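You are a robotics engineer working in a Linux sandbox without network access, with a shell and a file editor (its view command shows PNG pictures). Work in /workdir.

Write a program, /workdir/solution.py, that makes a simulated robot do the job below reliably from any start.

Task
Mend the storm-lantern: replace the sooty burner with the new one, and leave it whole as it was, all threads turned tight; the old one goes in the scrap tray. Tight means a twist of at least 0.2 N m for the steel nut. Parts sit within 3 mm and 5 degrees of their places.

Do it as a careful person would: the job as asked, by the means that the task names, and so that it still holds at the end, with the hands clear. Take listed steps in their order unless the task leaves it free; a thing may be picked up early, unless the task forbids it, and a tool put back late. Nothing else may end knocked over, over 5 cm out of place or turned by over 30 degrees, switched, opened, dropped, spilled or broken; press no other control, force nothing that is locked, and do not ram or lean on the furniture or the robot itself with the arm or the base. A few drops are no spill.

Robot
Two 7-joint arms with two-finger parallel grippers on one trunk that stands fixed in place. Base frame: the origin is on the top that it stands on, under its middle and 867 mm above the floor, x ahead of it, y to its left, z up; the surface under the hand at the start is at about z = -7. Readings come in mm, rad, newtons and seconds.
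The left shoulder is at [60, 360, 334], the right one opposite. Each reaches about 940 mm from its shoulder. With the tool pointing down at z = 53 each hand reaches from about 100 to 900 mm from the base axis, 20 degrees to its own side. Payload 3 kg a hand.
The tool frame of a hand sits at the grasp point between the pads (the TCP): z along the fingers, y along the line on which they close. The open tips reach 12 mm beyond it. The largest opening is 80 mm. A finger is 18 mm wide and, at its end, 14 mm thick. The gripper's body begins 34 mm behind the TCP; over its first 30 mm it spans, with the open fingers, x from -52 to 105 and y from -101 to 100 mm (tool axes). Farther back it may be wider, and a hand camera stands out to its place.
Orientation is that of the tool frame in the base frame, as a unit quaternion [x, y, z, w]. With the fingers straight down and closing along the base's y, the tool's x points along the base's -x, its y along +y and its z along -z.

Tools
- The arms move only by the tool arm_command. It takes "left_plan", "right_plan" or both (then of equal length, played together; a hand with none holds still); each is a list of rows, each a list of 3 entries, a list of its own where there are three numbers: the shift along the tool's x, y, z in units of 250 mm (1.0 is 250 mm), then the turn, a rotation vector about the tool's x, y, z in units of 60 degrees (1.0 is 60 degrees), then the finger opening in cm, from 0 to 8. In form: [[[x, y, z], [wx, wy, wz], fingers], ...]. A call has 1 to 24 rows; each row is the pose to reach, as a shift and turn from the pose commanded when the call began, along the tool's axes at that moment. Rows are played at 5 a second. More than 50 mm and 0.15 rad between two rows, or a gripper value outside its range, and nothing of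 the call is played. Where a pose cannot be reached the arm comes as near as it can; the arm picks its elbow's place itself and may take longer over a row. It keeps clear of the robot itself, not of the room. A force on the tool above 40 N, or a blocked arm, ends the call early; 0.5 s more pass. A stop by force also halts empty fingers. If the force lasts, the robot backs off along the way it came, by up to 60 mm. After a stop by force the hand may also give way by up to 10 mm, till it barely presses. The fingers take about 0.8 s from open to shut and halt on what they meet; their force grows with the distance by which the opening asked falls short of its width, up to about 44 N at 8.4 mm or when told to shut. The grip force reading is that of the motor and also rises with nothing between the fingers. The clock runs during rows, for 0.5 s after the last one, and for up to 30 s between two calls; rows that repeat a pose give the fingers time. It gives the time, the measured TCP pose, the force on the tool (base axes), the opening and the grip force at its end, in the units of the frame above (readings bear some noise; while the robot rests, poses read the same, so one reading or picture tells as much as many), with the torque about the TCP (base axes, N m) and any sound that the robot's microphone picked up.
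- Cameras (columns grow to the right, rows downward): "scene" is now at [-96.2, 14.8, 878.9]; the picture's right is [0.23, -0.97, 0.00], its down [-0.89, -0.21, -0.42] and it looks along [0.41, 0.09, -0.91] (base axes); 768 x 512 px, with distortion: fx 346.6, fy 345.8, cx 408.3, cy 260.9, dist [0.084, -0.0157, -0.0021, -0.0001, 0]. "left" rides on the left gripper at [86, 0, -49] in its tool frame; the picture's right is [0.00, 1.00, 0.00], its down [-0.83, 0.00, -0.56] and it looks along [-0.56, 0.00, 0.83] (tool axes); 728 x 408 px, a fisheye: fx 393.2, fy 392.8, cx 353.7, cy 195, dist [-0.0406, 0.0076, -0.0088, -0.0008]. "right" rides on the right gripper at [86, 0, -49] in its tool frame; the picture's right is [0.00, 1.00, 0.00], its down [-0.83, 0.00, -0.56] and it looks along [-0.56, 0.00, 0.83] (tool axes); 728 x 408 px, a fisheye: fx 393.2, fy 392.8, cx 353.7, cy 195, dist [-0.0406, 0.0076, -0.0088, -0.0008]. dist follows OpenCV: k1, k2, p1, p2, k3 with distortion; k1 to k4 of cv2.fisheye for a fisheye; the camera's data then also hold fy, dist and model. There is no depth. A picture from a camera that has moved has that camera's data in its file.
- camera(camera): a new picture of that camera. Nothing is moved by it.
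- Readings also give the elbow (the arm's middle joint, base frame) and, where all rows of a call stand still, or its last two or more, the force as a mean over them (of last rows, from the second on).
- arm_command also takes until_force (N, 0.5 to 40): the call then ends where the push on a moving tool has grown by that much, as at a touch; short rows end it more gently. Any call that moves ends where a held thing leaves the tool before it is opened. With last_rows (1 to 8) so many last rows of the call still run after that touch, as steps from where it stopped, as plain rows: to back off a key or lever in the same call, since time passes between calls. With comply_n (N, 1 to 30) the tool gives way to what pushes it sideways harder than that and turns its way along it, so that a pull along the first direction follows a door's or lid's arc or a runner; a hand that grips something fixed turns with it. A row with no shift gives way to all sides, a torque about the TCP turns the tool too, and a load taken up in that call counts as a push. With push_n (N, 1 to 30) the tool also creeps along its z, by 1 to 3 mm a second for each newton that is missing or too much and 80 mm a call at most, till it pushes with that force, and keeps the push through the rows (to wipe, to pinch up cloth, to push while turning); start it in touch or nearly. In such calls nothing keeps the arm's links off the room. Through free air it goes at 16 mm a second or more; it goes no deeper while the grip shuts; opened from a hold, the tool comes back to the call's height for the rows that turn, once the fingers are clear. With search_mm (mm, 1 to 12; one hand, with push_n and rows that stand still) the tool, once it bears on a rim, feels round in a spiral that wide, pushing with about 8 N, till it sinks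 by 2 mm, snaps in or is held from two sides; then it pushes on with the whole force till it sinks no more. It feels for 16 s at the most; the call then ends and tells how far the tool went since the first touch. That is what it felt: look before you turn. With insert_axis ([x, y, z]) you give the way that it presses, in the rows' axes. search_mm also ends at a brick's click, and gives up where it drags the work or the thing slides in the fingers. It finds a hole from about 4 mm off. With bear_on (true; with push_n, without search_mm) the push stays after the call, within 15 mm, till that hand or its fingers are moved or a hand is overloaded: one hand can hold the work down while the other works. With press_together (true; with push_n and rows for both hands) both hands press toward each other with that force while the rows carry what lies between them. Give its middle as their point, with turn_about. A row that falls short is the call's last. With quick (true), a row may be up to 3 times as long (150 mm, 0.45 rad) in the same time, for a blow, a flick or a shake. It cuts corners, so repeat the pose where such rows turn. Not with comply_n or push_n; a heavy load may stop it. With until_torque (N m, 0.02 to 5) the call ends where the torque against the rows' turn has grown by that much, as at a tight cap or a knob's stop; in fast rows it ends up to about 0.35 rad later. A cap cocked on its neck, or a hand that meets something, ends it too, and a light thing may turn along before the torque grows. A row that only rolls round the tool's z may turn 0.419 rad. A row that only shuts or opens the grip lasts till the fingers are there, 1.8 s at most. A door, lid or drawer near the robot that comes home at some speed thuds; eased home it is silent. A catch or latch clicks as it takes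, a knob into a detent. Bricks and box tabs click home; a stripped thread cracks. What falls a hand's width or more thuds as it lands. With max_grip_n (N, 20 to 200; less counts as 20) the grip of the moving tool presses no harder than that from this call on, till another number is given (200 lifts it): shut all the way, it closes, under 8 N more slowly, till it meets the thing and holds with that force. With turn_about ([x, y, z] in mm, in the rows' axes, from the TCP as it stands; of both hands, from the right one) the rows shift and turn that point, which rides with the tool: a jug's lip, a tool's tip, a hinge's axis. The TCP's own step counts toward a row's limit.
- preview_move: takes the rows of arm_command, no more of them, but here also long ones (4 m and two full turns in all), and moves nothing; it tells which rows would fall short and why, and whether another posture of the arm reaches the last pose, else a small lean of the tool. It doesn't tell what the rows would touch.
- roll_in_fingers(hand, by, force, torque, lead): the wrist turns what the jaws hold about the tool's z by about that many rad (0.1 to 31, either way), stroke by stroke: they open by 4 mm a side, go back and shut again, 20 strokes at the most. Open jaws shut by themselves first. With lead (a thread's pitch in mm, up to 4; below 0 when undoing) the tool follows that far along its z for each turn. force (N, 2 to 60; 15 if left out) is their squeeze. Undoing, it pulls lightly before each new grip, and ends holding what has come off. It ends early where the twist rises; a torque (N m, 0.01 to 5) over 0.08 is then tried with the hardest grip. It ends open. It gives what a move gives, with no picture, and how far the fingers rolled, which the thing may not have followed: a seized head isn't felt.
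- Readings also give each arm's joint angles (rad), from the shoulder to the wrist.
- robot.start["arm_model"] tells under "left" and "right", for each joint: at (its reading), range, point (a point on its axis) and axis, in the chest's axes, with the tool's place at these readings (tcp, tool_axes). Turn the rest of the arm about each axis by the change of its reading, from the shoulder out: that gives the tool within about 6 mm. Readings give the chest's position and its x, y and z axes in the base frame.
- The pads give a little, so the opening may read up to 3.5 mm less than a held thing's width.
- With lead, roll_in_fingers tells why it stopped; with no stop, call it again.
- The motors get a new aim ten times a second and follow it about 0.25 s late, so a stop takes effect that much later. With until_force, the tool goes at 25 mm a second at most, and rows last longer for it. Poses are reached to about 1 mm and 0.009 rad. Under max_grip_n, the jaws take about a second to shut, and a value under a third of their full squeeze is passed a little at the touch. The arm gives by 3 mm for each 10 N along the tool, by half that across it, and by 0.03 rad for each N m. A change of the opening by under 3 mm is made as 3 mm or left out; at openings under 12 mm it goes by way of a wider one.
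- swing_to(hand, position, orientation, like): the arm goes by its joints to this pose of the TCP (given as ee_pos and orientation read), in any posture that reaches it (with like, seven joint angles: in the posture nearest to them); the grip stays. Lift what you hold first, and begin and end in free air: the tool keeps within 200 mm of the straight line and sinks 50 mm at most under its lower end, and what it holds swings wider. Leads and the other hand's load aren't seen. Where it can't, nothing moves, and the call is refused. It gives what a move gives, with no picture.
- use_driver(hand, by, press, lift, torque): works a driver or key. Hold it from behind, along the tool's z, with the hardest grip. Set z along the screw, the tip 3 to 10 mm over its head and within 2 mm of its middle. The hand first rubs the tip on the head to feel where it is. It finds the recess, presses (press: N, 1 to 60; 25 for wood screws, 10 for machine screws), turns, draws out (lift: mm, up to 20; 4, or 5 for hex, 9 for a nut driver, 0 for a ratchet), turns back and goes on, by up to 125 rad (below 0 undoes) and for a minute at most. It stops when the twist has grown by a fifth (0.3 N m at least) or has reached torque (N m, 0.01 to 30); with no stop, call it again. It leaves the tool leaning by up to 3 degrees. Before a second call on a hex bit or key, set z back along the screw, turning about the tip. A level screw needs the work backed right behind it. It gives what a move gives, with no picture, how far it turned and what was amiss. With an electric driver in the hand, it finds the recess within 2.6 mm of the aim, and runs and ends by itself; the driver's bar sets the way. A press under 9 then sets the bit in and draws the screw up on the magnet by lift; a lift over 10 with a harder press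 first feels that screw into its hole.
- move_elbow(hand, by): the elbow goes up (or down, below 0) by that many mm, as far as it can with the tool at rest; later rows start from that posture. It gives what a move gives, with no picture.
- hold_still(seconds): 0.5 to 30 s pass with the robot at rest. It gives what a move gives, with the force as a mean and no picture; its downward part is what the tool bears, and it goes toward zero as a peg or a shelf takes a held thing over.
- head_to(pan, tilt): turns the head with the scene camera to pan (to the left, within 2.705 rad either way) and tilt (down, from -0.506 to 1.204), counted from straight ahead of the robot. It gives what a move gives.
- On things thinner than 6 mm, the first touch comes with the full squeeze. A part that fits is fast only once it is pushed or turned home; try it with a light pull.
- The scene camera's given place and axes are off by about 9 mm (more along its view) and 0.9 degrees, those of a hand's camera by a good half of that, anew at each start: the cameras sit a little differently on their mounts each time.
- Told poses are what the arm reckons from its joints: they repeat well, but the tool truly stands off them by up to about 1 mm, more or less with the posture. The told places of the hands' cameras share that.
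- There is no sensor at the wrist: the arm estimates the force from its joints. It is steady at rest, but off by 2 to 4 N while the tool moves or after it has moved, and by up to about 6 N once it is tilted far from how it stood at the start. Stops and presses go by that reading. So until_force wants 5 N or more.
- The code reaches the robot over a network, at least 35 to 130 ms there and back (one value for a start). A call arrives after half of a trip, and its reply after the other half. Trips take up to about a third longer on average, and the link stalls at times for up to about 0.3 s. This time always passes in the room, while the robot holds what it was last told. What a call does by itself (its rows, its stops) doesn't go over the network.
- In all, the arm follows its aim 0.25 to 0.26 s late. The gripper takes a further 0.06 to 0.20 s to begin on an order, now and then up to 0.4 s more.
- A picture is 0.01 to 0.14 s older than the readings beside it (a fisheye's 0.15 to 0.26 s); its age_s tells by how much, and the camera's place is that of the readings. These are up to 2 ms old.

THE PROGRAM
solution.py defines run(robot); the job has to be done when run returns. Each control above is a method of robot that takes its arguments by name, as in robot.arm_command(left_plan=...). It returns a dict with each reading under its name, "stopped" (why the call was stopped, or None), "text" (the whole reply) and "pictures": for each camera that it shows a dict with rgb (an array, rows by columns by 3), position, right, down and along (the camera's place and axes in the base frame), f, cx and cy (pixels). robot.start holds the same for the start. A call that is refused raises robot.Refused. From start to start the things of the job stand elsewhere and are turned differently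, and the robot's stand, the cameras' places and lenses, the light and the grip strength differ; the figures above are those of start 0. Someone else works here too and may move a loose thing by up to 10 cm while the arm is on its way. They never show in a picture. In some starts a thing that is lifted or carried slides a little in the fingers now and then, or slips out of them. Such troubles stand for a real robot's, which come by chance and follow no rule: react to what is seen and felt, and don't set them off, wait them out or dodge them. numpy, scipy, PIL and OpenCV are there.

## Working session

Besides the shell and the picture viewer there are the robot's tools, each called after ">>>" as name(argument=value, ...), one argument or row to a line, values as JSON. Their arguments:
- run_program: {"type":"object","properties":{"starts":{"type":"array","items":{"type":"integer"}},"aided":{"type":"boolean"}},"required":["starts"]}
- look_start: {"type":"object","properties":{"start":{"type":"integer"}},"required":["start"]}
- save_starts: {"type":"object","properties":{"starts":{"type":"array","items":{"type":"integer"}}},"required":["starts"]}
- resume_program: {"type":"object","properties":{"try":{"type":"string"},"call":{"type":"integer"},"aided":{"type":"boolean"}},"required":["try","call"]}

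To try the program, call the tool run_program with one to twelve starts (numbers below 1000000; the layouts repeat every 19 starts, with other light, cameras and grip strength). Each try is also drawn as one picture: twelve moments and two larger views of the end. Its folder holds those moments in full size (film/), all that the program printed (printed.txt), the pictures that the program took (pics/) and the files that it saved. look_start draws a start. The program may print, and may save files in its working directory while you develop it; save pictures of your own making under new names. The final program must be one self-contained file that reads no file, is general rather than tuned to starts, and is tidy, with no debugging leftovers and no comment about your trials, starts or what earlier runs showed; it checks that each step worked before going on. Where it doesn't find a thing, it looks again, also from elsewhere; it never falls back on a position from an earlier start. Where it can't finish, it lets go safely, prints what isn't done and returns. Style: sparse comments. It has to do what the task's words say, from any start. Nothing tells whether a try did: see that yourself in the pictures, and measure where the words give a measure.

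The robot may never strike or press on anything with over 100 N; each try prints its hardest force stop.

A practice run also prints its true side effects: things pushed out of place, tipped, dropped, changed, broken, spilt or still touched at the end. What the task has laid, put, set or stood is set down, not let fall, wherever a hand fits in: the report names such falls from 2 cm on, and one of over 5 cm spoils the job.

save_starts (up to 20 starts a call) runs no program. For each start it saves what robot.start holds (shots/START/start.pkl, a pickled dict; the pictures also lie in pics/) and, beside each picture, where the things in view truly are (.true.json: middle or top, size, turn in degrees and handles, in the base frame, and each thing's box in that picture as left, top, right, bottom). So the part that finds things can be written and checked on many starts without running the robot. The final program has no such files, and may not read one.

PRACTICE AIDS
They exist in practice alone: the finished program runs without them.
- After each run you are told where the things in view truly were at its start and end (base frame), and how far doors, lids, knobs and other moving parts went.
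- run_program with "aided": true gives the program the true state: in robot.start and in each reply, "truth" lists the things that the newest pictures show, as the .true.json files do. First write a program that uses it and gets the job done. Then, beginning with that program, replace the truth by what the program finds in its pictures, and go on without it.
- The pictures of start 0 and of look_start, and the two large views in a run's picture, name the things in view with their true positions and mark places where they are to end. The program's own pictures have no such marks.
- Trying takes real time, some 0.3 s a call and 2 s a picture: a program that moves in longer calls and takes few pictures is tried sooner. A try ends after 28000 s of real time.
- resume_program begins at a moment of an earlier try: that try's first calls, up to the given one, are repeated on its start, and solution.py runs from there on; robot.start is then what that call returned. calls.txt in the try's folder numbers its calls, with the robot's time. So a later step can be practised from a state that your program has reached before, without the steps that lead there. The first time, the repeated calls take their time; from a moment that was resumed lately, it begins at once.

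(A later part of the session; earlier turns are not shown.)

View /workdir/v/a.png

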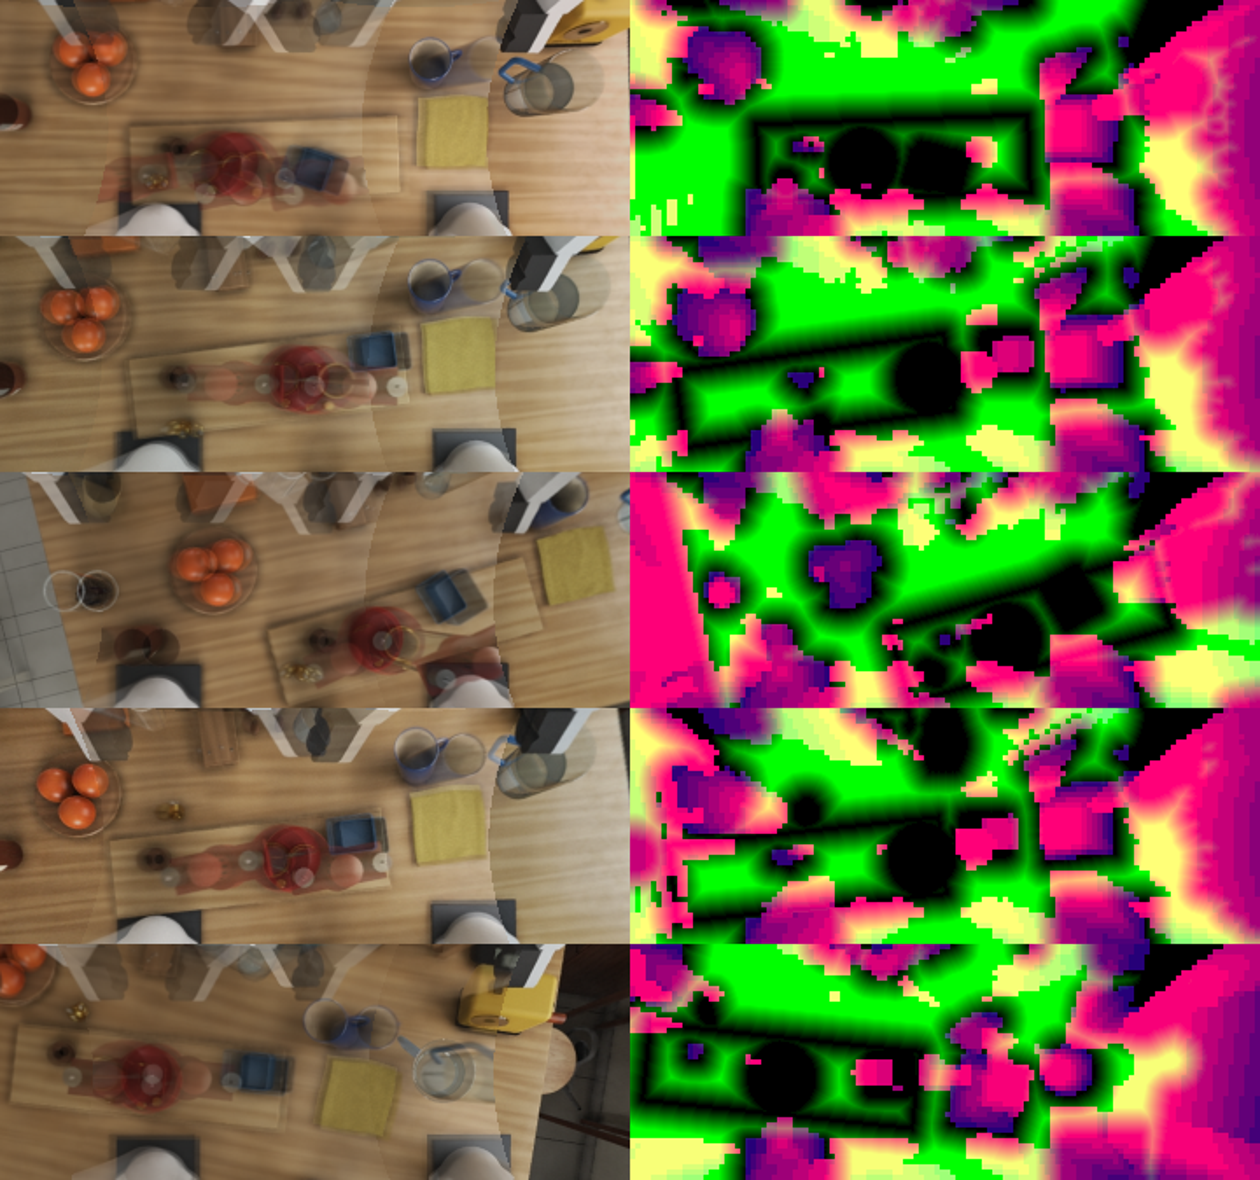

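```bash
cd /workdir && ls . src dev runs && cat src/a_geom.py
```

```text
.:
crop.py
dev
lm.py
mont.py
pics
runs
shots
solution.py
src
start0
summ.py
v

dev:
col.py
col2.py
dims.pkl
dims.py
e1.py
e2.py
e3.py
e4.py
e5.py
e6.py
fitdims.py
lib0.py
lib1.py
t1.py
vis0.py

runs:
002_start1
003_start1
004_start1
005_start1
007_start1
007_start14
008_start11
008_start16
008_start4
008_start8
008_start9
009_start1
009_start13
009_start3
009_start5
010_start1
010_start13
010_start5

src:
a_geom.py
b_vision.py
c_arm.py
"""Mend the storm-lantern: open it, swap the sooty burner for the new one, close it tight.

Lengths are in mm, angles in degrees, poses are 4 x 4 matrices.
"""
import cv2
import numpy as np
from numpy.linalg import inv, norm
from scipy.ndimage import gaussian_filter1d
from scipy.spatial import ConvexHull
from scipy.spatial.transform import Rotation

UP = np.array([0., 0., 1.])


class Setback(Exception):
    """A step went wrong in a way that another try may put right."""


class Failure(Exception):
    """The job cannot be finished."""


# ---------------------------------------------------------------- geometry

def frame(place=(0, 0, 0), turn=(0, 0, 0)):
    pose = np.eye(4)
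    pose[:3, :3] = cv2.Rodrigues(np.radians(np.array(turn, float)))[0]
    pose[:3, 3] = place
    return pose


def carry(pose, points):
    return np.asarray(points, float) @ pose[:3, :3].T + pose[:3, 3]


def raised(pose, height):
    return frame(UP * height) @ pose


def turned(pose, angle):
    """The pose turned about the vertical through its own origin."""
    return frame(pose[:3, 3], UP * angle) @ frame(-pose[:3, 3]) @ pose


def hand_pose(place, yaw=0, pitch=0):
    """Fingers down; a positive pitch lifts the camera's side of the hand."""
    return frame(place, UP * yaw) @ frame(turn=(0, 180 + pitch, 0))


def unit(v):
    return v / (norm(v, axis=-1, keepdims=True) + 1e-12)


def bearing(v):
    return np.degrees(np.arctan2(v[1], v[0]))


def wrap(angle, span=360):
    return (angle + span / 2) % span - span / 2


def swing(a, b):
    """The shortest turn that takes direction a to direction b."""
    axis = np.cross(a, b)
    return unit(axis) * bearing((a @ b, norm(axis)))


def rotvec(pose):
    return Rotation.from_matrix(pose[:3, :3]).as_rotvec(degrees=True)


def apart(a, b):
    """Distance and angle between two poses."""
    return norm(a[:3, 3] - b[:3, 3]), norm(rotvec(inv(a) @ b))


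# ---------------------------------------------------------------- shapes

class Solid:
    """A convex piece; its paint names the kind of edge that it shows in a picture."""

    def __init__(self, paint, points, corners=None):
        self.paint, self.points = paint, np.array(points, float)
        corners = self.points if corners is None else corners
        self.middle = self.points.mean(0)
        self.size = norm(self.points - self.middle, axis=1).max()
        opaque = paint != 'glass' and np.ptp(corners, axis=0).min() > 0.01
        self.faces = np.unique(ConvexHull(corners).equations.round(4), axis=0) if opaque else None
        rng = np.random.default_rng(0)
        a, b = rng.choice(corners, (2, int(3 * self.size)))
        self.cloud = np.r_[corners, a + (b - a) * rng.random((len(a), 1))]

    def cut(self, points, eye):
        """Which of the points it hides from the eye, and which it stands behind."""
        hit, front = np.zeros((2, len(points)), bool)
        if self.faces is None:
            return hit, front
        rays = unit(eye - points)
        off = self.middle - points
        near = (off ** 2).sum(1) - (off * rays).sum(1) ** 2 < self.size ** 2
        if near.any():
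            slope = rays[near] @ self.faces[:, :3].T
            t = -(points[near] @ self.faces[:, :3].T + self.faces[:, 3]) / (slope + 1e-12)
            leave = np.where(slope > 0, t, 1e9).min(1)
            hit[near] = np.where(slope < 0, t, -1e9).max(1) < leave - 0.05
            front[near] = leave > 0.4
        return hit & front, hit & ~front


def lathe(paint, *profile, x=0.):
    a = np.radians(np.arange(0, 360, 5))
    rings = np.array([np.c_[x + r * np.cos(a), r * np.sin(a), z + 0 * a] for r, z in profile])
    return Solid(paint, rings.reshape(-1, 3), rings[:, ::3].reshape(-1, 3))


def box(paint, xs, ys, zs):
    return Solid(paint, [(x, y, z) for x in xs for y in ys for z in zs])


def prism(paint, xs, *section):
    return Solid(paint, [(x, y, z) for x in xs for y, z in section])


def burner(paint, wick):
    return [lathe(paint, (16.5, 10), (16.5, 26.65)), lathe(paint, (8.3, 0), (8.3, 10)),
            lathe(paint, (16.9, 26.65), (14.8, 30), (10.9, 35.5), (5.6, 39)), lathe(wick, (4, 39), (4, 46))]


POSTS = (55, -55)
TANK = [lathe('red', (68.8, 0), (70.9, 8), (71.8, 18), (71.3, 28), (63.5, 39.2)), lathe(None, (32, 39.2), (32, 49)),
        lathe('brass', (34.3, 57.8)), lathe('hollow', (31, 57.8)), lathe('dark', (10.5, 49.05)),
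        *[lathe('post', (3, 39.2), (3, 184.5), (2, 185.5), x=x) for x in POSTS],
        *[lathe('steel', (7.5, 154.3), (7.5, 159.3), x=x) for x in POSTS]]
HOOD = [box('red', (-69, 69), (-26.7, 26.7), (8.1, 14)), lathe('red', (32.8, 0), (32.8, 14)),
        lathe('red', (17, 14), (17, 34)), lathe('red', (22.1, 35.9), (16, 38.9), (8, 43)),
        *[lathe('hole', (4.15, 14.05), x=x) for x in POSTS]]
NUT = [lathe('steel', (13.5, 4), (13.5, 15)), lathe('face', (13.5, 15.02)), lathe('dark', (3.1, 15.05)),
       lathe(None, (7, 0), (7, 5))]
CHIMNEY = [lathe('glass', (27.9, 0), (27.9, 110))]
TRAY = [box('blue', (-50, 50), (-40, 40), (0, 22))]
BOARD = [box(None, (-88, 88), (-310, 310), (-9, 0))]
FINGER = [box('white', (8.75,), (9.41, 14.49), (-5, 10.08)), box('dark', (-8.75, 8.75), (0.07, 9.41), (-5, 9.93)),
          prism('white', (9.5,), (14.77, -5), (28.08, -25), (18.18, -25), (9.41, -5)),
          box(None, (-8, 8), (9, 13), (-5, 10)), prism(None, (-9, 9), (0, -6), (14, -6), (0, -25), (26, -25))]


class Body:
    """Solids at a pose in the frame of what carries them; without a base, in the room."""

    def __init__(self, solids, pose, base=None, height=0.):
        self.solids, self.pose, self.base, self.height = solids, pose, base, height

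    @property
    def world(self):
        return world_of(self.base) @ self.pose

    @property
    def centre(self):
        return carry(self.world, UP * self.height)

    def attach(self, base):
        self.pose, self.base = inv(world_of(base)) @ self.world, base

    def nudge(self, step):
        pivot = carry(self.pose, UP * self.height)
        self.pose = frame(pivot + step[:3], step[3:]) @ frame(-pivot) @ self.pose


def world_of(base):
    return np.eye(4) if base is None else base.world


class Thing(Body):
    """A thing of the job; its pose is None while its place is unknown."""

    def __init__(self, name, solids, height=0., round_=False, tilts=(0,)):
        super().__init__(solids, None, None, height)
        self.name, self.round, self.tilts = name, round_, tilts
        self.cloud = np.concatenate([solid.cloud for solid in solids])
        self.radius = norm(self.cloud[:, :2], axis=1).max()


class Part(Thing):
    """A loose part: gripped at `height` from straight above, else at `waist`; `depth` deep in its `seat`."""

    def __init__(self, name, solids, seat, depth, height, waist, width, gap, squeeze=30, **looks):
        super().__init__(name, solids, height, **looks)
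        self.seat, self.depth, self.waist = frame(seat), depth, waist
        self.width, self.gap, self.squeeze = width, gap, squeeze
```

```bash
cd /workdir && cat src/b_vision.py
```

```text
# ---------------------------------------------------------------- vision

# Weights of the relative step in red, green and blue from outside to inside, and of any step.
CUES = {'red': (1, -1, 0, 0), 'brass': (0, 1, -1, .15), 'blue': (-1, 0, 1, 0), 'glass': (-4, 0, 4, 0),
        'dark': (-.33, -.33, -.33, 0), 'white': (.2, .3, .5, 0), 'hollow': (0, -1, 0, 0), 'soot': (-1, 0, 0, 0),
        **dict.fromkeys(('steel', 'face', 'post', 'hole'), (0, 0, 0, 1))}
# Mean and spread of log red/green, log green/blue and log brightness, counted from the table's wood.
TINTS = {'red': ((.62, -.27, -.6), (.25, .2, 1)), 'brass': ((.08, .42, -.3), (.12, .22, 1)),
         'blue': ((-.46, -.53, -.5), (.2, .2, 1)), 'steel': ((-.2, -.32, 0), (.09, .12, .6)),
         'glass': ((-.14, -.18, 0), (.06, .1, .4)), 'soot': ((-.13, -.23, -1.15), (.15, .2, .5))}
CELL = 4
GRID = np.stack(np.meshgrid(np.arange(60., 600, CELL), np.arange(-720., 720, CELL), indexing='ij'), -1)
COARSE, FINE = (12, 9, 7, 5, 4, 3, 2, 1.5, 1.2, 1.2), (4, 3, 2, 1.5, 1.2, 1.2)


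class View:
    """A picture from a hand's camera."""

    def __init__(self, picture, tool, camera, opening):
        self.lens, self.tool, self.camera = picture, tool, camera
        self.rgb = cv2.GaussianBlur(picture['rgb'].astype(np.float32), (0, 0), 0.6)
        self.hand = [Body(FINGER, tool @ np.diag([1, s, 1, 1]) @ frame((0, opening / 2, 0))) for s in (1, -1)]

    @property
    def pose(self):
        return self.tool @ self.camera.pose

    def project(self, points):
        p, lens = carry(inv(self.pose), points), self.lens
        r = np.hypot(p[..., 0], p[..., 1]) + 1e-9
        t = np.minimum(np.arctan2(r, p[..., 2]), 1.3)
        scale = t * np.polyval([*lens['dist'][3::-1], 1], t * t) / r
        return p[..., :2] * scale[..., None] * (lens['f'], lens['fy']) + (lens['cx'], lens['cy'])

    def sees(self, uv):
        return ((uv > 3) & (uv < np.array(self.rgb.shape[1::-1]) - 4)).all(-1)

    def tones(self, hidden=()):
        """Colours in the terms of TINTS; NaN where the hand or a hidden body is."""
        log = np.log(cv2.GaussianBlur(self.rgb, (0, 0), 1) + 8)
        tones = np.dstack([log[..., 0] - log[..., 1], log[..., 1] - log[..., 2], log.mean(2)])
        woody = (np.abs(tones[..., :2] - (.24, .36)) < (.15, .22)).all(2)
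        if woody.any():
            tones -= np.median(tones[woody], axis=0)
        mask = np.zeros(tones.shape[:2], np.uint8)
        for body in [*self.hand, *hidden]:
            for solid in body.solids:
                uv = self.project(carry(body.world, solid.points))
                if self.sees(uv).any():
                    cv2.fillConvexPoly(mask, cv2.convexHull(uv.astype(np.int32)), 1)
        tones[cv2.dilate(mask, disc(7)) > 0] = np.nan
        return tones

    def flatten(self, image, z):
        """The image laid on GRID at that height; NaN outside the picture."""
        uv = self.project(np.dstack([GRID, np.full(GRID.shape[:2], z)]))
        return np.where(self.sees(uv), sample(image, uv), np.nan)


def disc(radius):
    return cv2.getStructuringElement(cv2.MORPH_ELLIPSE, (2 * radius + 1,) * 2)


def sample(image, uv):
    return cv2.remap(np.asarray(image, np.float32), uv.astype(np.float32), None, cv2.INTER_LINEAR,
                     borderMode=cv2.BORDER_REPLICATE)


def outline(view, body, scene):
    """Visible points on the body's silhouettes, with their pixels, outward normals and paints."""
    world, eye = body.world, view.pose[:3, 3]
    own_eye = carry(inv(world), eye)
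    pieces = [(np.zeros((0, 3)), np.zeros((0, 3)), np.zeros(0, str))]
    for solid in body.solids:
        ahead, rays = unit(solid.middle - own_eye), solid.points - own_eye
        if solid.paint is None or (rays @ ahead).min() < 5:
            continue
        across = unit(np.cross(ahead, (.3, .5, .8)))
        flat = np.c_[rays @ across, rays @ np.cross(ahead, across)] / (rays @ ahead)[:, None] * view.lens['f']
        rim = cv2.convexHull(flat.astype(np.float32), returnPoints=False).ravel()
        rim = np.r_[rim, rim[0]]
        arc = np.r_[0, np.cumsum(norm(np.diff(flat[rim], axis=0), axis=1))]
        count = int(np.clip(arc[-1] / 4, 10, 120))
        at = np.interp((np.arange(count) + .5) / count * arc[-1], arc, np.arange(len(arc)))
        a, b = solid.points[rim[at.astype(int)]], solid.points[rim[at.astype(int) + 1]]
        pieces.append((a + (b - a) * (at % 1)[:, None], unit(b - a), np.full(count, solid.paint)))
    own, along, paint = (np.concatenate(x) for x in zip(*pieces))
    points = carry(world, own)
    uv = view.project(points)
    shown = view.sees(uv)
    for other in [*scene, *view.hand] if shown.any() else ():
        back = inv(other.world)
        theirs, their_eye = carry(back, points), carry(back, eye)
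        for solid in other.solids:
            hidden, backed = solid.cut(theirs, their_eye)
            shown &= ~hidden & ~(backed & (paint == str(solid.paint)))
    tangent = unit(view.project(carry(world, own + 0.1 * along)) - uv)
    normal = tangent[:, ::-1] * (1, -1) * np.linalg.det(world)
    return points[shown], uv[shown], normal[shown], paint[shown]


def nearest_edges(view, uv, normal, paint, slack):
    """For each outline pixel: how far along its normal a fitting edge lies, and a weight from 0 to 1."""
    if not len(uv):
        return np.zeros((2, 0))
    steps = np.arange(-2.5 * slack - 4, 2.5 * slack + 4.01, 0.5)
    line = uv[:, None] + normal[:, None] * steps[:, None]
    tangent = normal[:, None, ::-1] * (-1, 1)
    profile = sum(sample(view.rgb, line + k * tangent) for k in (-1.2, 0, 1.2)) / 3
    change = -6 * gaussian_filter1d(profile, 1.2, axis=1, order=1) / (gaussian_filter1d(profile, 10, axis=1) + 12)
    cue = np.array([CUES[p] for p in paint])
    edge = np.maximum((change * cue[:, None, :3]).sum(2) + cue[:, 3:] * np.sqrt((change ** 2).mean(2)), 0)
    before, here, after, steps = edge[:, :-2], edge[:, 1:-1], edge[:, 2:], steps[1:-1]
    weight = ((here >= before) & (here > after)) * here ** 2 / (here ** 2 + .15 ** 2) * np.exp(-.5 * (steps / slack) ** 2)
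    offset = steps + .25 * np.clip((after - before) / np.maximum(2 * here - before - after, 1e-9), -1, 1)
    best = np.arange(len(uv)), weight.argmax(1)
    return offset[best], weight[best]


def fit(views, free, scene, slacks=FINE):
    """Move the free bodies, each within its spread (3 shifts, 3 turns), till outlines and edges agree."""
    spread = np.concatenate(list(free.values())).astype(float)
    moved = np.zeros(len(spread))
    for slack in slacks:
        stiffness, pull = np.diag(spread ** -2), -moved / spread ** 2
        for view in views:
            for body in [*scene, *view.hand]:
                movers = [(6 * k, b) for k, b in enumerate(free) if b in (body, body.base, view.camera)]
                if not movers:
                    continue
                points, uv, normal, paint = outline(view, body, scene)
                offset, weight = nearest_edges(view, uv, normal, paint, slack)
                slope = ((view.project(points[:, None] + .1 * np.eye(3)) - uv[:, None]) * normal[:, None]).sum(2) / .1
                jacobian = np.zeros((len(points), len(spread)))
                for k, mover in movers:
                    if mover is view.camera:
                        axes, pivot = -view.tool[:3, :3], view.pose[:3, 3]
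                    else:
                        axes, pivot = world_of(mover.base)[:3, :3], mover.centre
                    jacobian[:, k:k + 6] = np.c_[slope @ axes, np.cross(points - pivot, slope) @ axes]
                weighted = jacobian.T * weight / max(slack, 3) ** 2
                stiffness += weighted @ jacobian
                pull += weighted @ offset
        step = np.linalg.solve(stiffness, pull)
        moved += step
        for body, own_step in zip(free, step.reshape(-1, 6)):
            body.nudge(own_step)


def match(views, thing, scene, slack=1.5):
    """The share of the outline of a thing, and of what it carries, that the pictures confirm."""
    weights = np.concatenate([nearest_edges(view, *outline(view, body, scene)[1:], slack)[1]
                              for view in views for body in scene if thing in (body, body.base)])
    return weights.sum() / (len(weights) + 5)


def top_view(views, images, z):
    layers = np.array([view.flatten(image, z) for view, image in zip(views, images)])
    return np.nansum(layers, axis=0) / (np.isfinite(layers).sum(0) + .2)


def contrast(layer, points, rim=3):
    """At each cell: the layer's mean in the footprint of the points, less its mean on a rim round it."""
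    cells = np.round(points[:, 1::-1] / CELL).astype(np.int32)
    half = int(np.abs(cells).max()) + rim
    inside = cv2.fillConvexPoly(np.zeros((2 * half + 1,) * 2), cv2.convexHull(cells + half), 1)
    outside = cv2.dilate(inside, disc(rim)) - inside
    return cv2.filter2D(layer, -1, inside / inside.sum() - outside / outside.sum(), borderType=cv2.BORDER_CONSTANT)


def attitudes(thing):
    """The ways a thing can rest on a level top, with its bulk over the origin."""
    for tilt in thing.tilts:
        yaws = range(0, 180, 15) if not thing.round else range(0, 360, 30) if tilt % 180 else (0,)
        for yaw in yaws:
            pose = frame(turn=UP * yaw) @ frame(turn=(0, tilt, 0))
            pose[:3, 3] = -np.r_[carry(pose, thing.solids[0].middle)[:2], carry(pose, thing.cloud)[:, 2].min()]
            yield pose


def sightings(views, thing, scene, level):
    """Cells where the thing's colour stands out, best first, each with the poses it may have there."""
    paint = thing.solids[0].paint
    mean, spread = TINTS[paint]
    images = [np.exp(-.5 * (((view.tones() - mean) / spread) ** 2).sum(2)) for view in views]
    poses, scores, layers = list(attitudes(thing)), [], {}
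    for pose in poses:
        shapes = [(thing, pose)] + [(b, pose @ b.pose) for b in scene if b.base is thing and b.solids[0].paint == paint]
        score = 0
        for body, own in shapes:
            z = round(carry(own, body.solids[0].middle)[2], -1)
            if z not in layers:
                layers[z] = top_view(views, images, z)
            score += contrast(layers[z], carry(own, np.concatenate([s.points for s in body.solids if s.paint == paint])))
        scores.append(score / len(shapes))
    scores = np.array(scores)
    for other in scene:
        if thing not in (other, other.base):
            scores[:, norm(GRID - other.centre[:2], axis=2) < min(other.radius, 30)] = 0
    least = max(0.1, 0.5 * scores.max())
    for _ in range(4):
        i, j = np.unravel_index(scores.argmax(), scores.shape)[1:]
        here = scores[:, i, j]
        if here.max() < least:
            return
        place = frame((*GRID[i, j], level(GRID[i, j])))
        yield [place @ pose for pose, score in zip(poses, here) if score > (.5 if thing.round else .9) * here.max()]
        scores[:, norm(GRID - GRID[i, j], axis=2) < 1.5 * thing.radius] = 0


def find(views, thing, scene, level):
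    """Set the thing where the pictures show it best, and tell how well they do."""
    scene = [thing] + [body for body in scene if body is not thing and (body.base is None or body.base is thing or body.base.pose is not None)]

    def rate(pose, refine):
        thing.pose = pose
        if refine:
            lean = 4 if pose[2, 2] < .9 else .01
            fit(views, {thing: (20, 20, 4, lean, lean, 20)}, scene, (7, 5) + FINE)
        return match(views, thing, scene, 1.5 if refine else 4), thing.pose

    seeds = [] if thing.pose is None else [thing.pose]
    for poses in sightings(views, thing, scene, level):
        seeds += sorted(poses, key=lambda pose: -rate(pose, False)[0])[:3] + poses[:thing.round]
    score, thing.pose = max([(0, None)] + [rate(pose, True) for pose in seeds], key=lambda rated: rated[0])
    return score


class Bench:
    """The table: where the work board lies, what is bare wood, and where other things may stand."""

    def __init__(self, views, scene, top):
        hues, odd = [], []
        for view in views:
            tones = view.tones(scene)
            hue = tones @ (1, -.3, .09)  # this mix cancels the wood's grain
            strange = (np.abs(hue) > .06) | (np.abs(tones[..., 1]) > .2) | (tones[..., 2] < -.9)
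            strange = cv2.morphologyEx(strange.astype(np.uint8), cv2.MORPH_OPEN, disc(1))
            strange = cv2.morphologyEx(strange, cv2.MORPH_CLOSE, disc(8))
            hues.append(np.where(strange, np.nan, -np.clip(hue, -.035, .025)))
            odd.append(np.where(np.isnan(hue), np.nan, strange))
        layer, corners = top_view(views, hues, top), BOARD[0].points
        yaws = np.arange(-40, 41, 2)
        scores = np.array([contrast(layer, carry(frame(turn=UP * yaw), corners), 8) for yaw in yaws])
        k, i, j = np.unravel_index(scores.argmax(), scores.shape)
        self.board, self.half, self.top = frame((*GRID[i, j], top), UP * yaws[k]), corners[-1, :2], top
        self.table = top + corners[0, 2]

        self.clutter = np.zeros((0, 3))
        for z in self.table + np.arange(210, -1, -30):
            votes = np.array([view.flatten(image, z) for view, image in zip(views, odd)])
            bare = (votes < .5).any(0)
            taken = cv2.morphologyEx(((votes > .5).any(0) & ~bare).astype(np.uint8), cv2.MORPH_OPEN, disc(2))
            cells = GRID[::3, ::3][taken[::3, ::3] > 0]
            self.clutter = np.r_[self.clutter, np.c_[cells, np.full(len(cells), z)]]
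        bare &= np.abs(self.overhang(GRID)) > CELL
        self.room = CELL * cv2.distanceTransform(bare.astype(np.uint8), cv2.DIST_L2, 5)

    def overhang(self, xy):
        return (np.abs((xy - self.board[:2, 3]) @ self.board[:2, :2]) - self.half).max(-1)

    def level(self, xy):
        return np.where(self.overhang(xy) < 0, self.top, self.table)
```

```bash
cd /workdir && cat src/c_arm.py && cat dev/t1.py
```

```text
# ---------------------------------------------------------------- arms

# The hand as blocks in the tool's frame: middle, half size, corner radius. The first is a finger.
HAND = np.array([(0, 7.25, -12, 9.5, 7.25, 22.5, 0), (0, 0, -44, 23, 101, 10, 8), (0, 0, -82, 32, 103, 28, 15),
                 (-38, 0, -64, 14, 17, 19, 0), (86, 0, -54, 20, 16, 24, 0), (50, 0, -70, 30, 9, 15, 0),
                 (0, 0, -123, 45, 45, 13, 45), (0, 0, -215, 90, 90, 80, 90)])


def hand_gaps(pose, opening, points, blocks):
    """The distance from each block of the hand to the nearest of the points."""
    local = carry(inv(pose), points)
    local = np.r_[local[(np.abs(local[:, :2]) < 170).all(1) & (local[:, 2] < 150)], [(0, 0, 500)]]
    local = np.repeat(local[None], len(blocks), 0)
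    local[0, :, 1] = np.abs(local[0, :, 1]) - opening / 2 - .665 * np.clip(-5 - local[0, :, 2], 0, 20)
    out = np.abs(local - blocks[:, None, :3]) - blocks[:, None, 3:6]
    side = norm(np.maximum(out[..., :2] + blocks[:, None, 6:], 0), axis=2) - blocks[:, 6:]
    return np.hypot(np.maximum(side, 0), np.maximum(out[..., 2], 0)).min(1)


class Arm:
    def __init__(self, robot, side):
        self.robot, self.side, self.sign = robot, side, 1 if side == 'left' else -1
        self.shoulder = np.array([60., 360 * self.sign, 334])
        self.rest = hand_pose((230, 710 * self.sign, 430), 20 * self.sign)
        self.read(robot.start)
        self.aim, self.gap, self.load, self.refused = self.world, 80, None, []
        picture = robot.start['pictures'][side]
        told = frame(picture['position'], rotvec(np.array([picture[k] for k in ('right', 'down', 'along')]).T))
        self.camera = Body([], inv(self.world) @ told, self)

    def read(self, reply):
        turn = Rotation.from_quat(reply[self.side + '_orientation']).as_rotvec(degrees=True)
        self.world = frame(reply[self.side + '_ee_pos'], turn)
        self.opening = reply[self.side + '_grip_width']
        self.twist = reply[self.side + '_ft_torque'][2]

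    def blocks(self):
        if self.load is None:
            return HAND
        points = carry(self.load.pose, self.load.cloud)
        return np.r_[HAND, [(*(points.max(0) + points.min(0)) / 2, *np.ptp(points, axis=0) / 2, 0)]]

    def strain(self, pose):
        """How awkward the pose is with the elbow up; infinite where it is out of reach."""
        axis = pose[:3, 2]
        wrist = pose[:3, 3] - 207 * axis - self.shoulder
        offset = outward = unit(wrist * (1, 1, 0))
        for _ in range(3):
            centre = wrist - 88 * offset
            span = norm(centre)
            dip = np.arccos(min((span ** 2 + 47624) / (785.6 * span), 1)) + .21 - np.arcsin(centre[2] / span)
            forearm = unit(centre * (1, 1, 0)) * np.cos(dip) - UP * np.sin(dip)
            offset = unit(forearm - forearm @ axis * axis)
        roll = wrap(bearing(-offset @ pose[:3, :2]) + 45 * self.sign)
        if not 222 < span < 706 or abs(roll) > 148 or forearm @ axis > .98 or offset @ outward < 0:
            return np.inf
        return ((span - 450) / 240) ** 4 + (roll / 150) ** 4 + 6 * norm(axis[:2])

    def polar(self, pose):
        lean, out = swing(-UP, pose[:3, 2]), pose[:3, 3] - self.shoulder
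        yaw, middle = bearing(-(frame(turn=-lean) @ pose)[:3, 0]), bearing(out) - 45 * self.sign
        return np.array([norm(out[:2]), bearing(out), pose[2, 3], *lean[:2], middle + wrap(yaw - middle)])

    def path(self, start, *goals, step=45, turn=8):
        """Poses that lead round the arm's own base and keep the wrist within its range."""
        poses = []
        for a, b in zip((start,) + goals, goals):
            first, last, farthest = self.polar(a), self.polar(b), max(a[0, 3], b[0, 3], 400)
            count, excess = 1, 1
            while excess >= 1:
                count = int(np.ceil(count * excess))
                leg = [a]
                for radius, azimuth, z, *lean, yaw in np.linspace(first, last, count + 1)[1:]:
                    x, y, _ = carry(frame(self.shoulder, UP * azimuth), (radius, 0, 0))
                    leg.append(frame((min(x, farthest), y, z), (*lean, 0)) @ hand_pose((0, 0, 0), yaw))
                excess = (np.array([apart(p, q) for p, q in zip(leg, leg[1:])]) / (step, turn)).max() - 1e-6
            poses += leg[1:]
        return poses

    def plan(self, poses):
        moves = [inv(self.aim) @ pose for pose in poses]
        return {self.side + '_plan': [[(m[:3, 3] / 250).tolist(), (rotvec(m) / 60).tolist(), self.gap / 10] for m in moves]}

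    def can_reach(self, *goals):
        try:
            reply = self.robot.preview_move(**self.plan(self.path(self.aim, *goals, step=180, turn=45)))
        except self.robot.Refused:
            return False
        return 'fall short' not in reply['text']

    def play(self, poses, **options):
        """Run through the poses; tell whether an expected touch ended it."""
        for k in range(0, len(poses), 24):
            rows = poses[k:k + 24]
            reply = self.robot.arm_command(**self.plan(rows), **options)
            self.read(reply)
            trouble = reply['stopped'] or ('a pose was out of reach' if 'out of reach' in reply['text'] else '')
            touched = 'as much as was asked' in trouble
            if touched:
                way = unit(rows[-1][:3, 3] - self.aim[:3, 3])
                self.aim = frame(way * (way @ (self.world - rows[-1])[:3, 3])) @ rows[-1]
            else:
                self.aim = self.world if trouble else rows[-1]
            if self.load and self.opening < self.load.width - 5:
                raise Setback(f'the {self.load.name} left the fingers')
            if touched:
                return True
            if trouble:
                raise Setback(trouble)
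        return False

    def move(self, *goals, step=45, turn=8, **options):
        return self.play(self.path(self.aim, *goals, step=step, turn=turn) + [goals[-1]], **options)

    def creep(self, goal, step=5):
        """A slow move on which nothing should be met."""
        if self.move(goal, step=step, until_force=12):
            raise Setback('the hand met something')

    def settle(self, goal):
        """Go to a pose and take out the sideways error that the joints' friction leaves."""
        self.move(goal)
        for _ in range(3):
            error = (goal - self.world)[:3, 3] * (1, 1, 0)
            if not 0.3 < norm(error) < 3:
                break
            self.move(frame(error) @ self.aim)

    def fingers(self, gap, **options):
        self.gap = gap
        self.play([self.aim] * 2, **options)

    def grip(self, part, squeeze=None):
        self.fingers(part.width - 14, max_grip_n=squeeze or part.squeeze)
        if abs(self.opening - part.width) > 3.5:
            self.fingers(part.gap)
            raise Setback(f'the fingers did not close on the {part.name}')

    def hold(self, part):
        part.attach(self)
        part.pose[1, 3] = 0
        self.load = part

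    def let_go(self, home):
        part, self.load = self.load, None
        part.attach(home)
        self.fingers(part.gap)

    def snap(self):
        return View(self.robot.camera(camera=self.side)['pictures'][self.side], self.world, self.camera, self.opening)


import pickle, time
exec(''.join(open('src/'+f).read() for f in ('a_geom.py','b_vision.py','c_arm.py')))
from PIL import Image
np.set_printoptions(precision=1, suppress=True, linewidth=200)
class R: pass
ims=[]
for s in (4,8,9,11,16):
    r=R(); r.start=pickle.load(open(f'shots/{s}/start.pkl','rb')); A={k:Arm(r,k) for k in ('left','right')}
    L=[l for l in pickle.load(open(f'runs/008_start{s}/log.pkl','rb')) if l['tag']=='over' and l['cam']!='scene']
    V=[View(l['pic'],l['tool'],A[l['cam']].camera,l['width']) for l in L]
    T={t['name']:t for l in L for t in l['truth']}
    T['scrap tray']=dict(centre=np.array(T['scrap'].get('top',T['scrap'].get('centre')))+UP*7,yaw=T['scrap']['yaw'])
    lan=Thing('red lantern tank',TANK,160); kids=[]
    for n,so,seat in (('hood',HOOD,(0,0,151.5)),('nut',NUT,(55,0,165.5)),('nut',NUT,(-55,0,165.5))):
        k=Thing(n,so); k.pose=frame(seat); k.base=lan; kids.append(k)
    scene=list(kids)
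    for th,h in ((lan,92.7),(Thing('scrap tray',TRAY),11),(Thing('new burner',burner('brass','white'),32,True,(0,51,90,121)),23)):
        t0=time.time(); sc=find(V,th,scene,lambda xy:2.)
        print(s,th.name,'%.2f %.1fs'%(sc,time.time()-t0),carry(th.pose,UP*h)-T[th.name]['centre'],'yaw %.1f'%wrap(bearing(th.pose[:3,0])-T[th.name]['yaw'],180),'tilt %.0f'%norm(swing(UP,th.pose[:3,2]))); scene.append(th)
    for th in (Thing('nut',NUT,15,True,(0,90,180)),Thing('glass',CHIMNEY,100,True,(0,90)),Thing('soot',burner('soot',None),32,True,(0,51,90,121)),Thing('hood',HOOD),Thing('new',burner('brass','white'),32,True,(0,51,90,121)),Thing('scrap tray',TRAY)):
        sc=find(V,th,scene,lambda xy:2.); print('   decoy',th.name,'%.2f'%sc,None if th.pose is None else th.pose[:3,3],end=';')
    t0=time.time(); B=Bench(V,scene,lan.pose[2,3]); print('\n  board',B.board[:3,3],bearing(B.board[:3,0])-90,[T.get('lantern work board',{}).get(k) for k in ('centre','yaw')],len(B.clutter),'%.1fs'%(time.time()-t0))
    im=np.nan_to_num(np.dstack([top_view(V,[v.rgb[...,c] for v in V],B.table) for c in range(3)])); im2=np.zeros_like(im); im2[...,1]=np.clip(B.room*4,0,255)
    for p in B.clutter[::-1]:
        i,j=((p[:2]-GRID[0,0])/CELL).astype(int); im2[i:i+3,j:j+3,0]=45+p[2]; im2[i:i+3,j:j+3,2]=120
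    ims.append(np.hstack([im[::-1,::-1],im2[::-1,::-1]]))
Image.fromarray(np.vstack(ims).clip(0,255).astype(np.uint8)).resize((1260,1180)).save('v/a.png')
for run in ('009_start5',):
    a=A['right']
    for l in pickle.load(open(f'runs/{run}/log.pkl','rb'))[::25]:
        if l['kind']=='call': a.read(l['rep']); print(a.strain(a.world), l['rep']['right_joint angles'])
```

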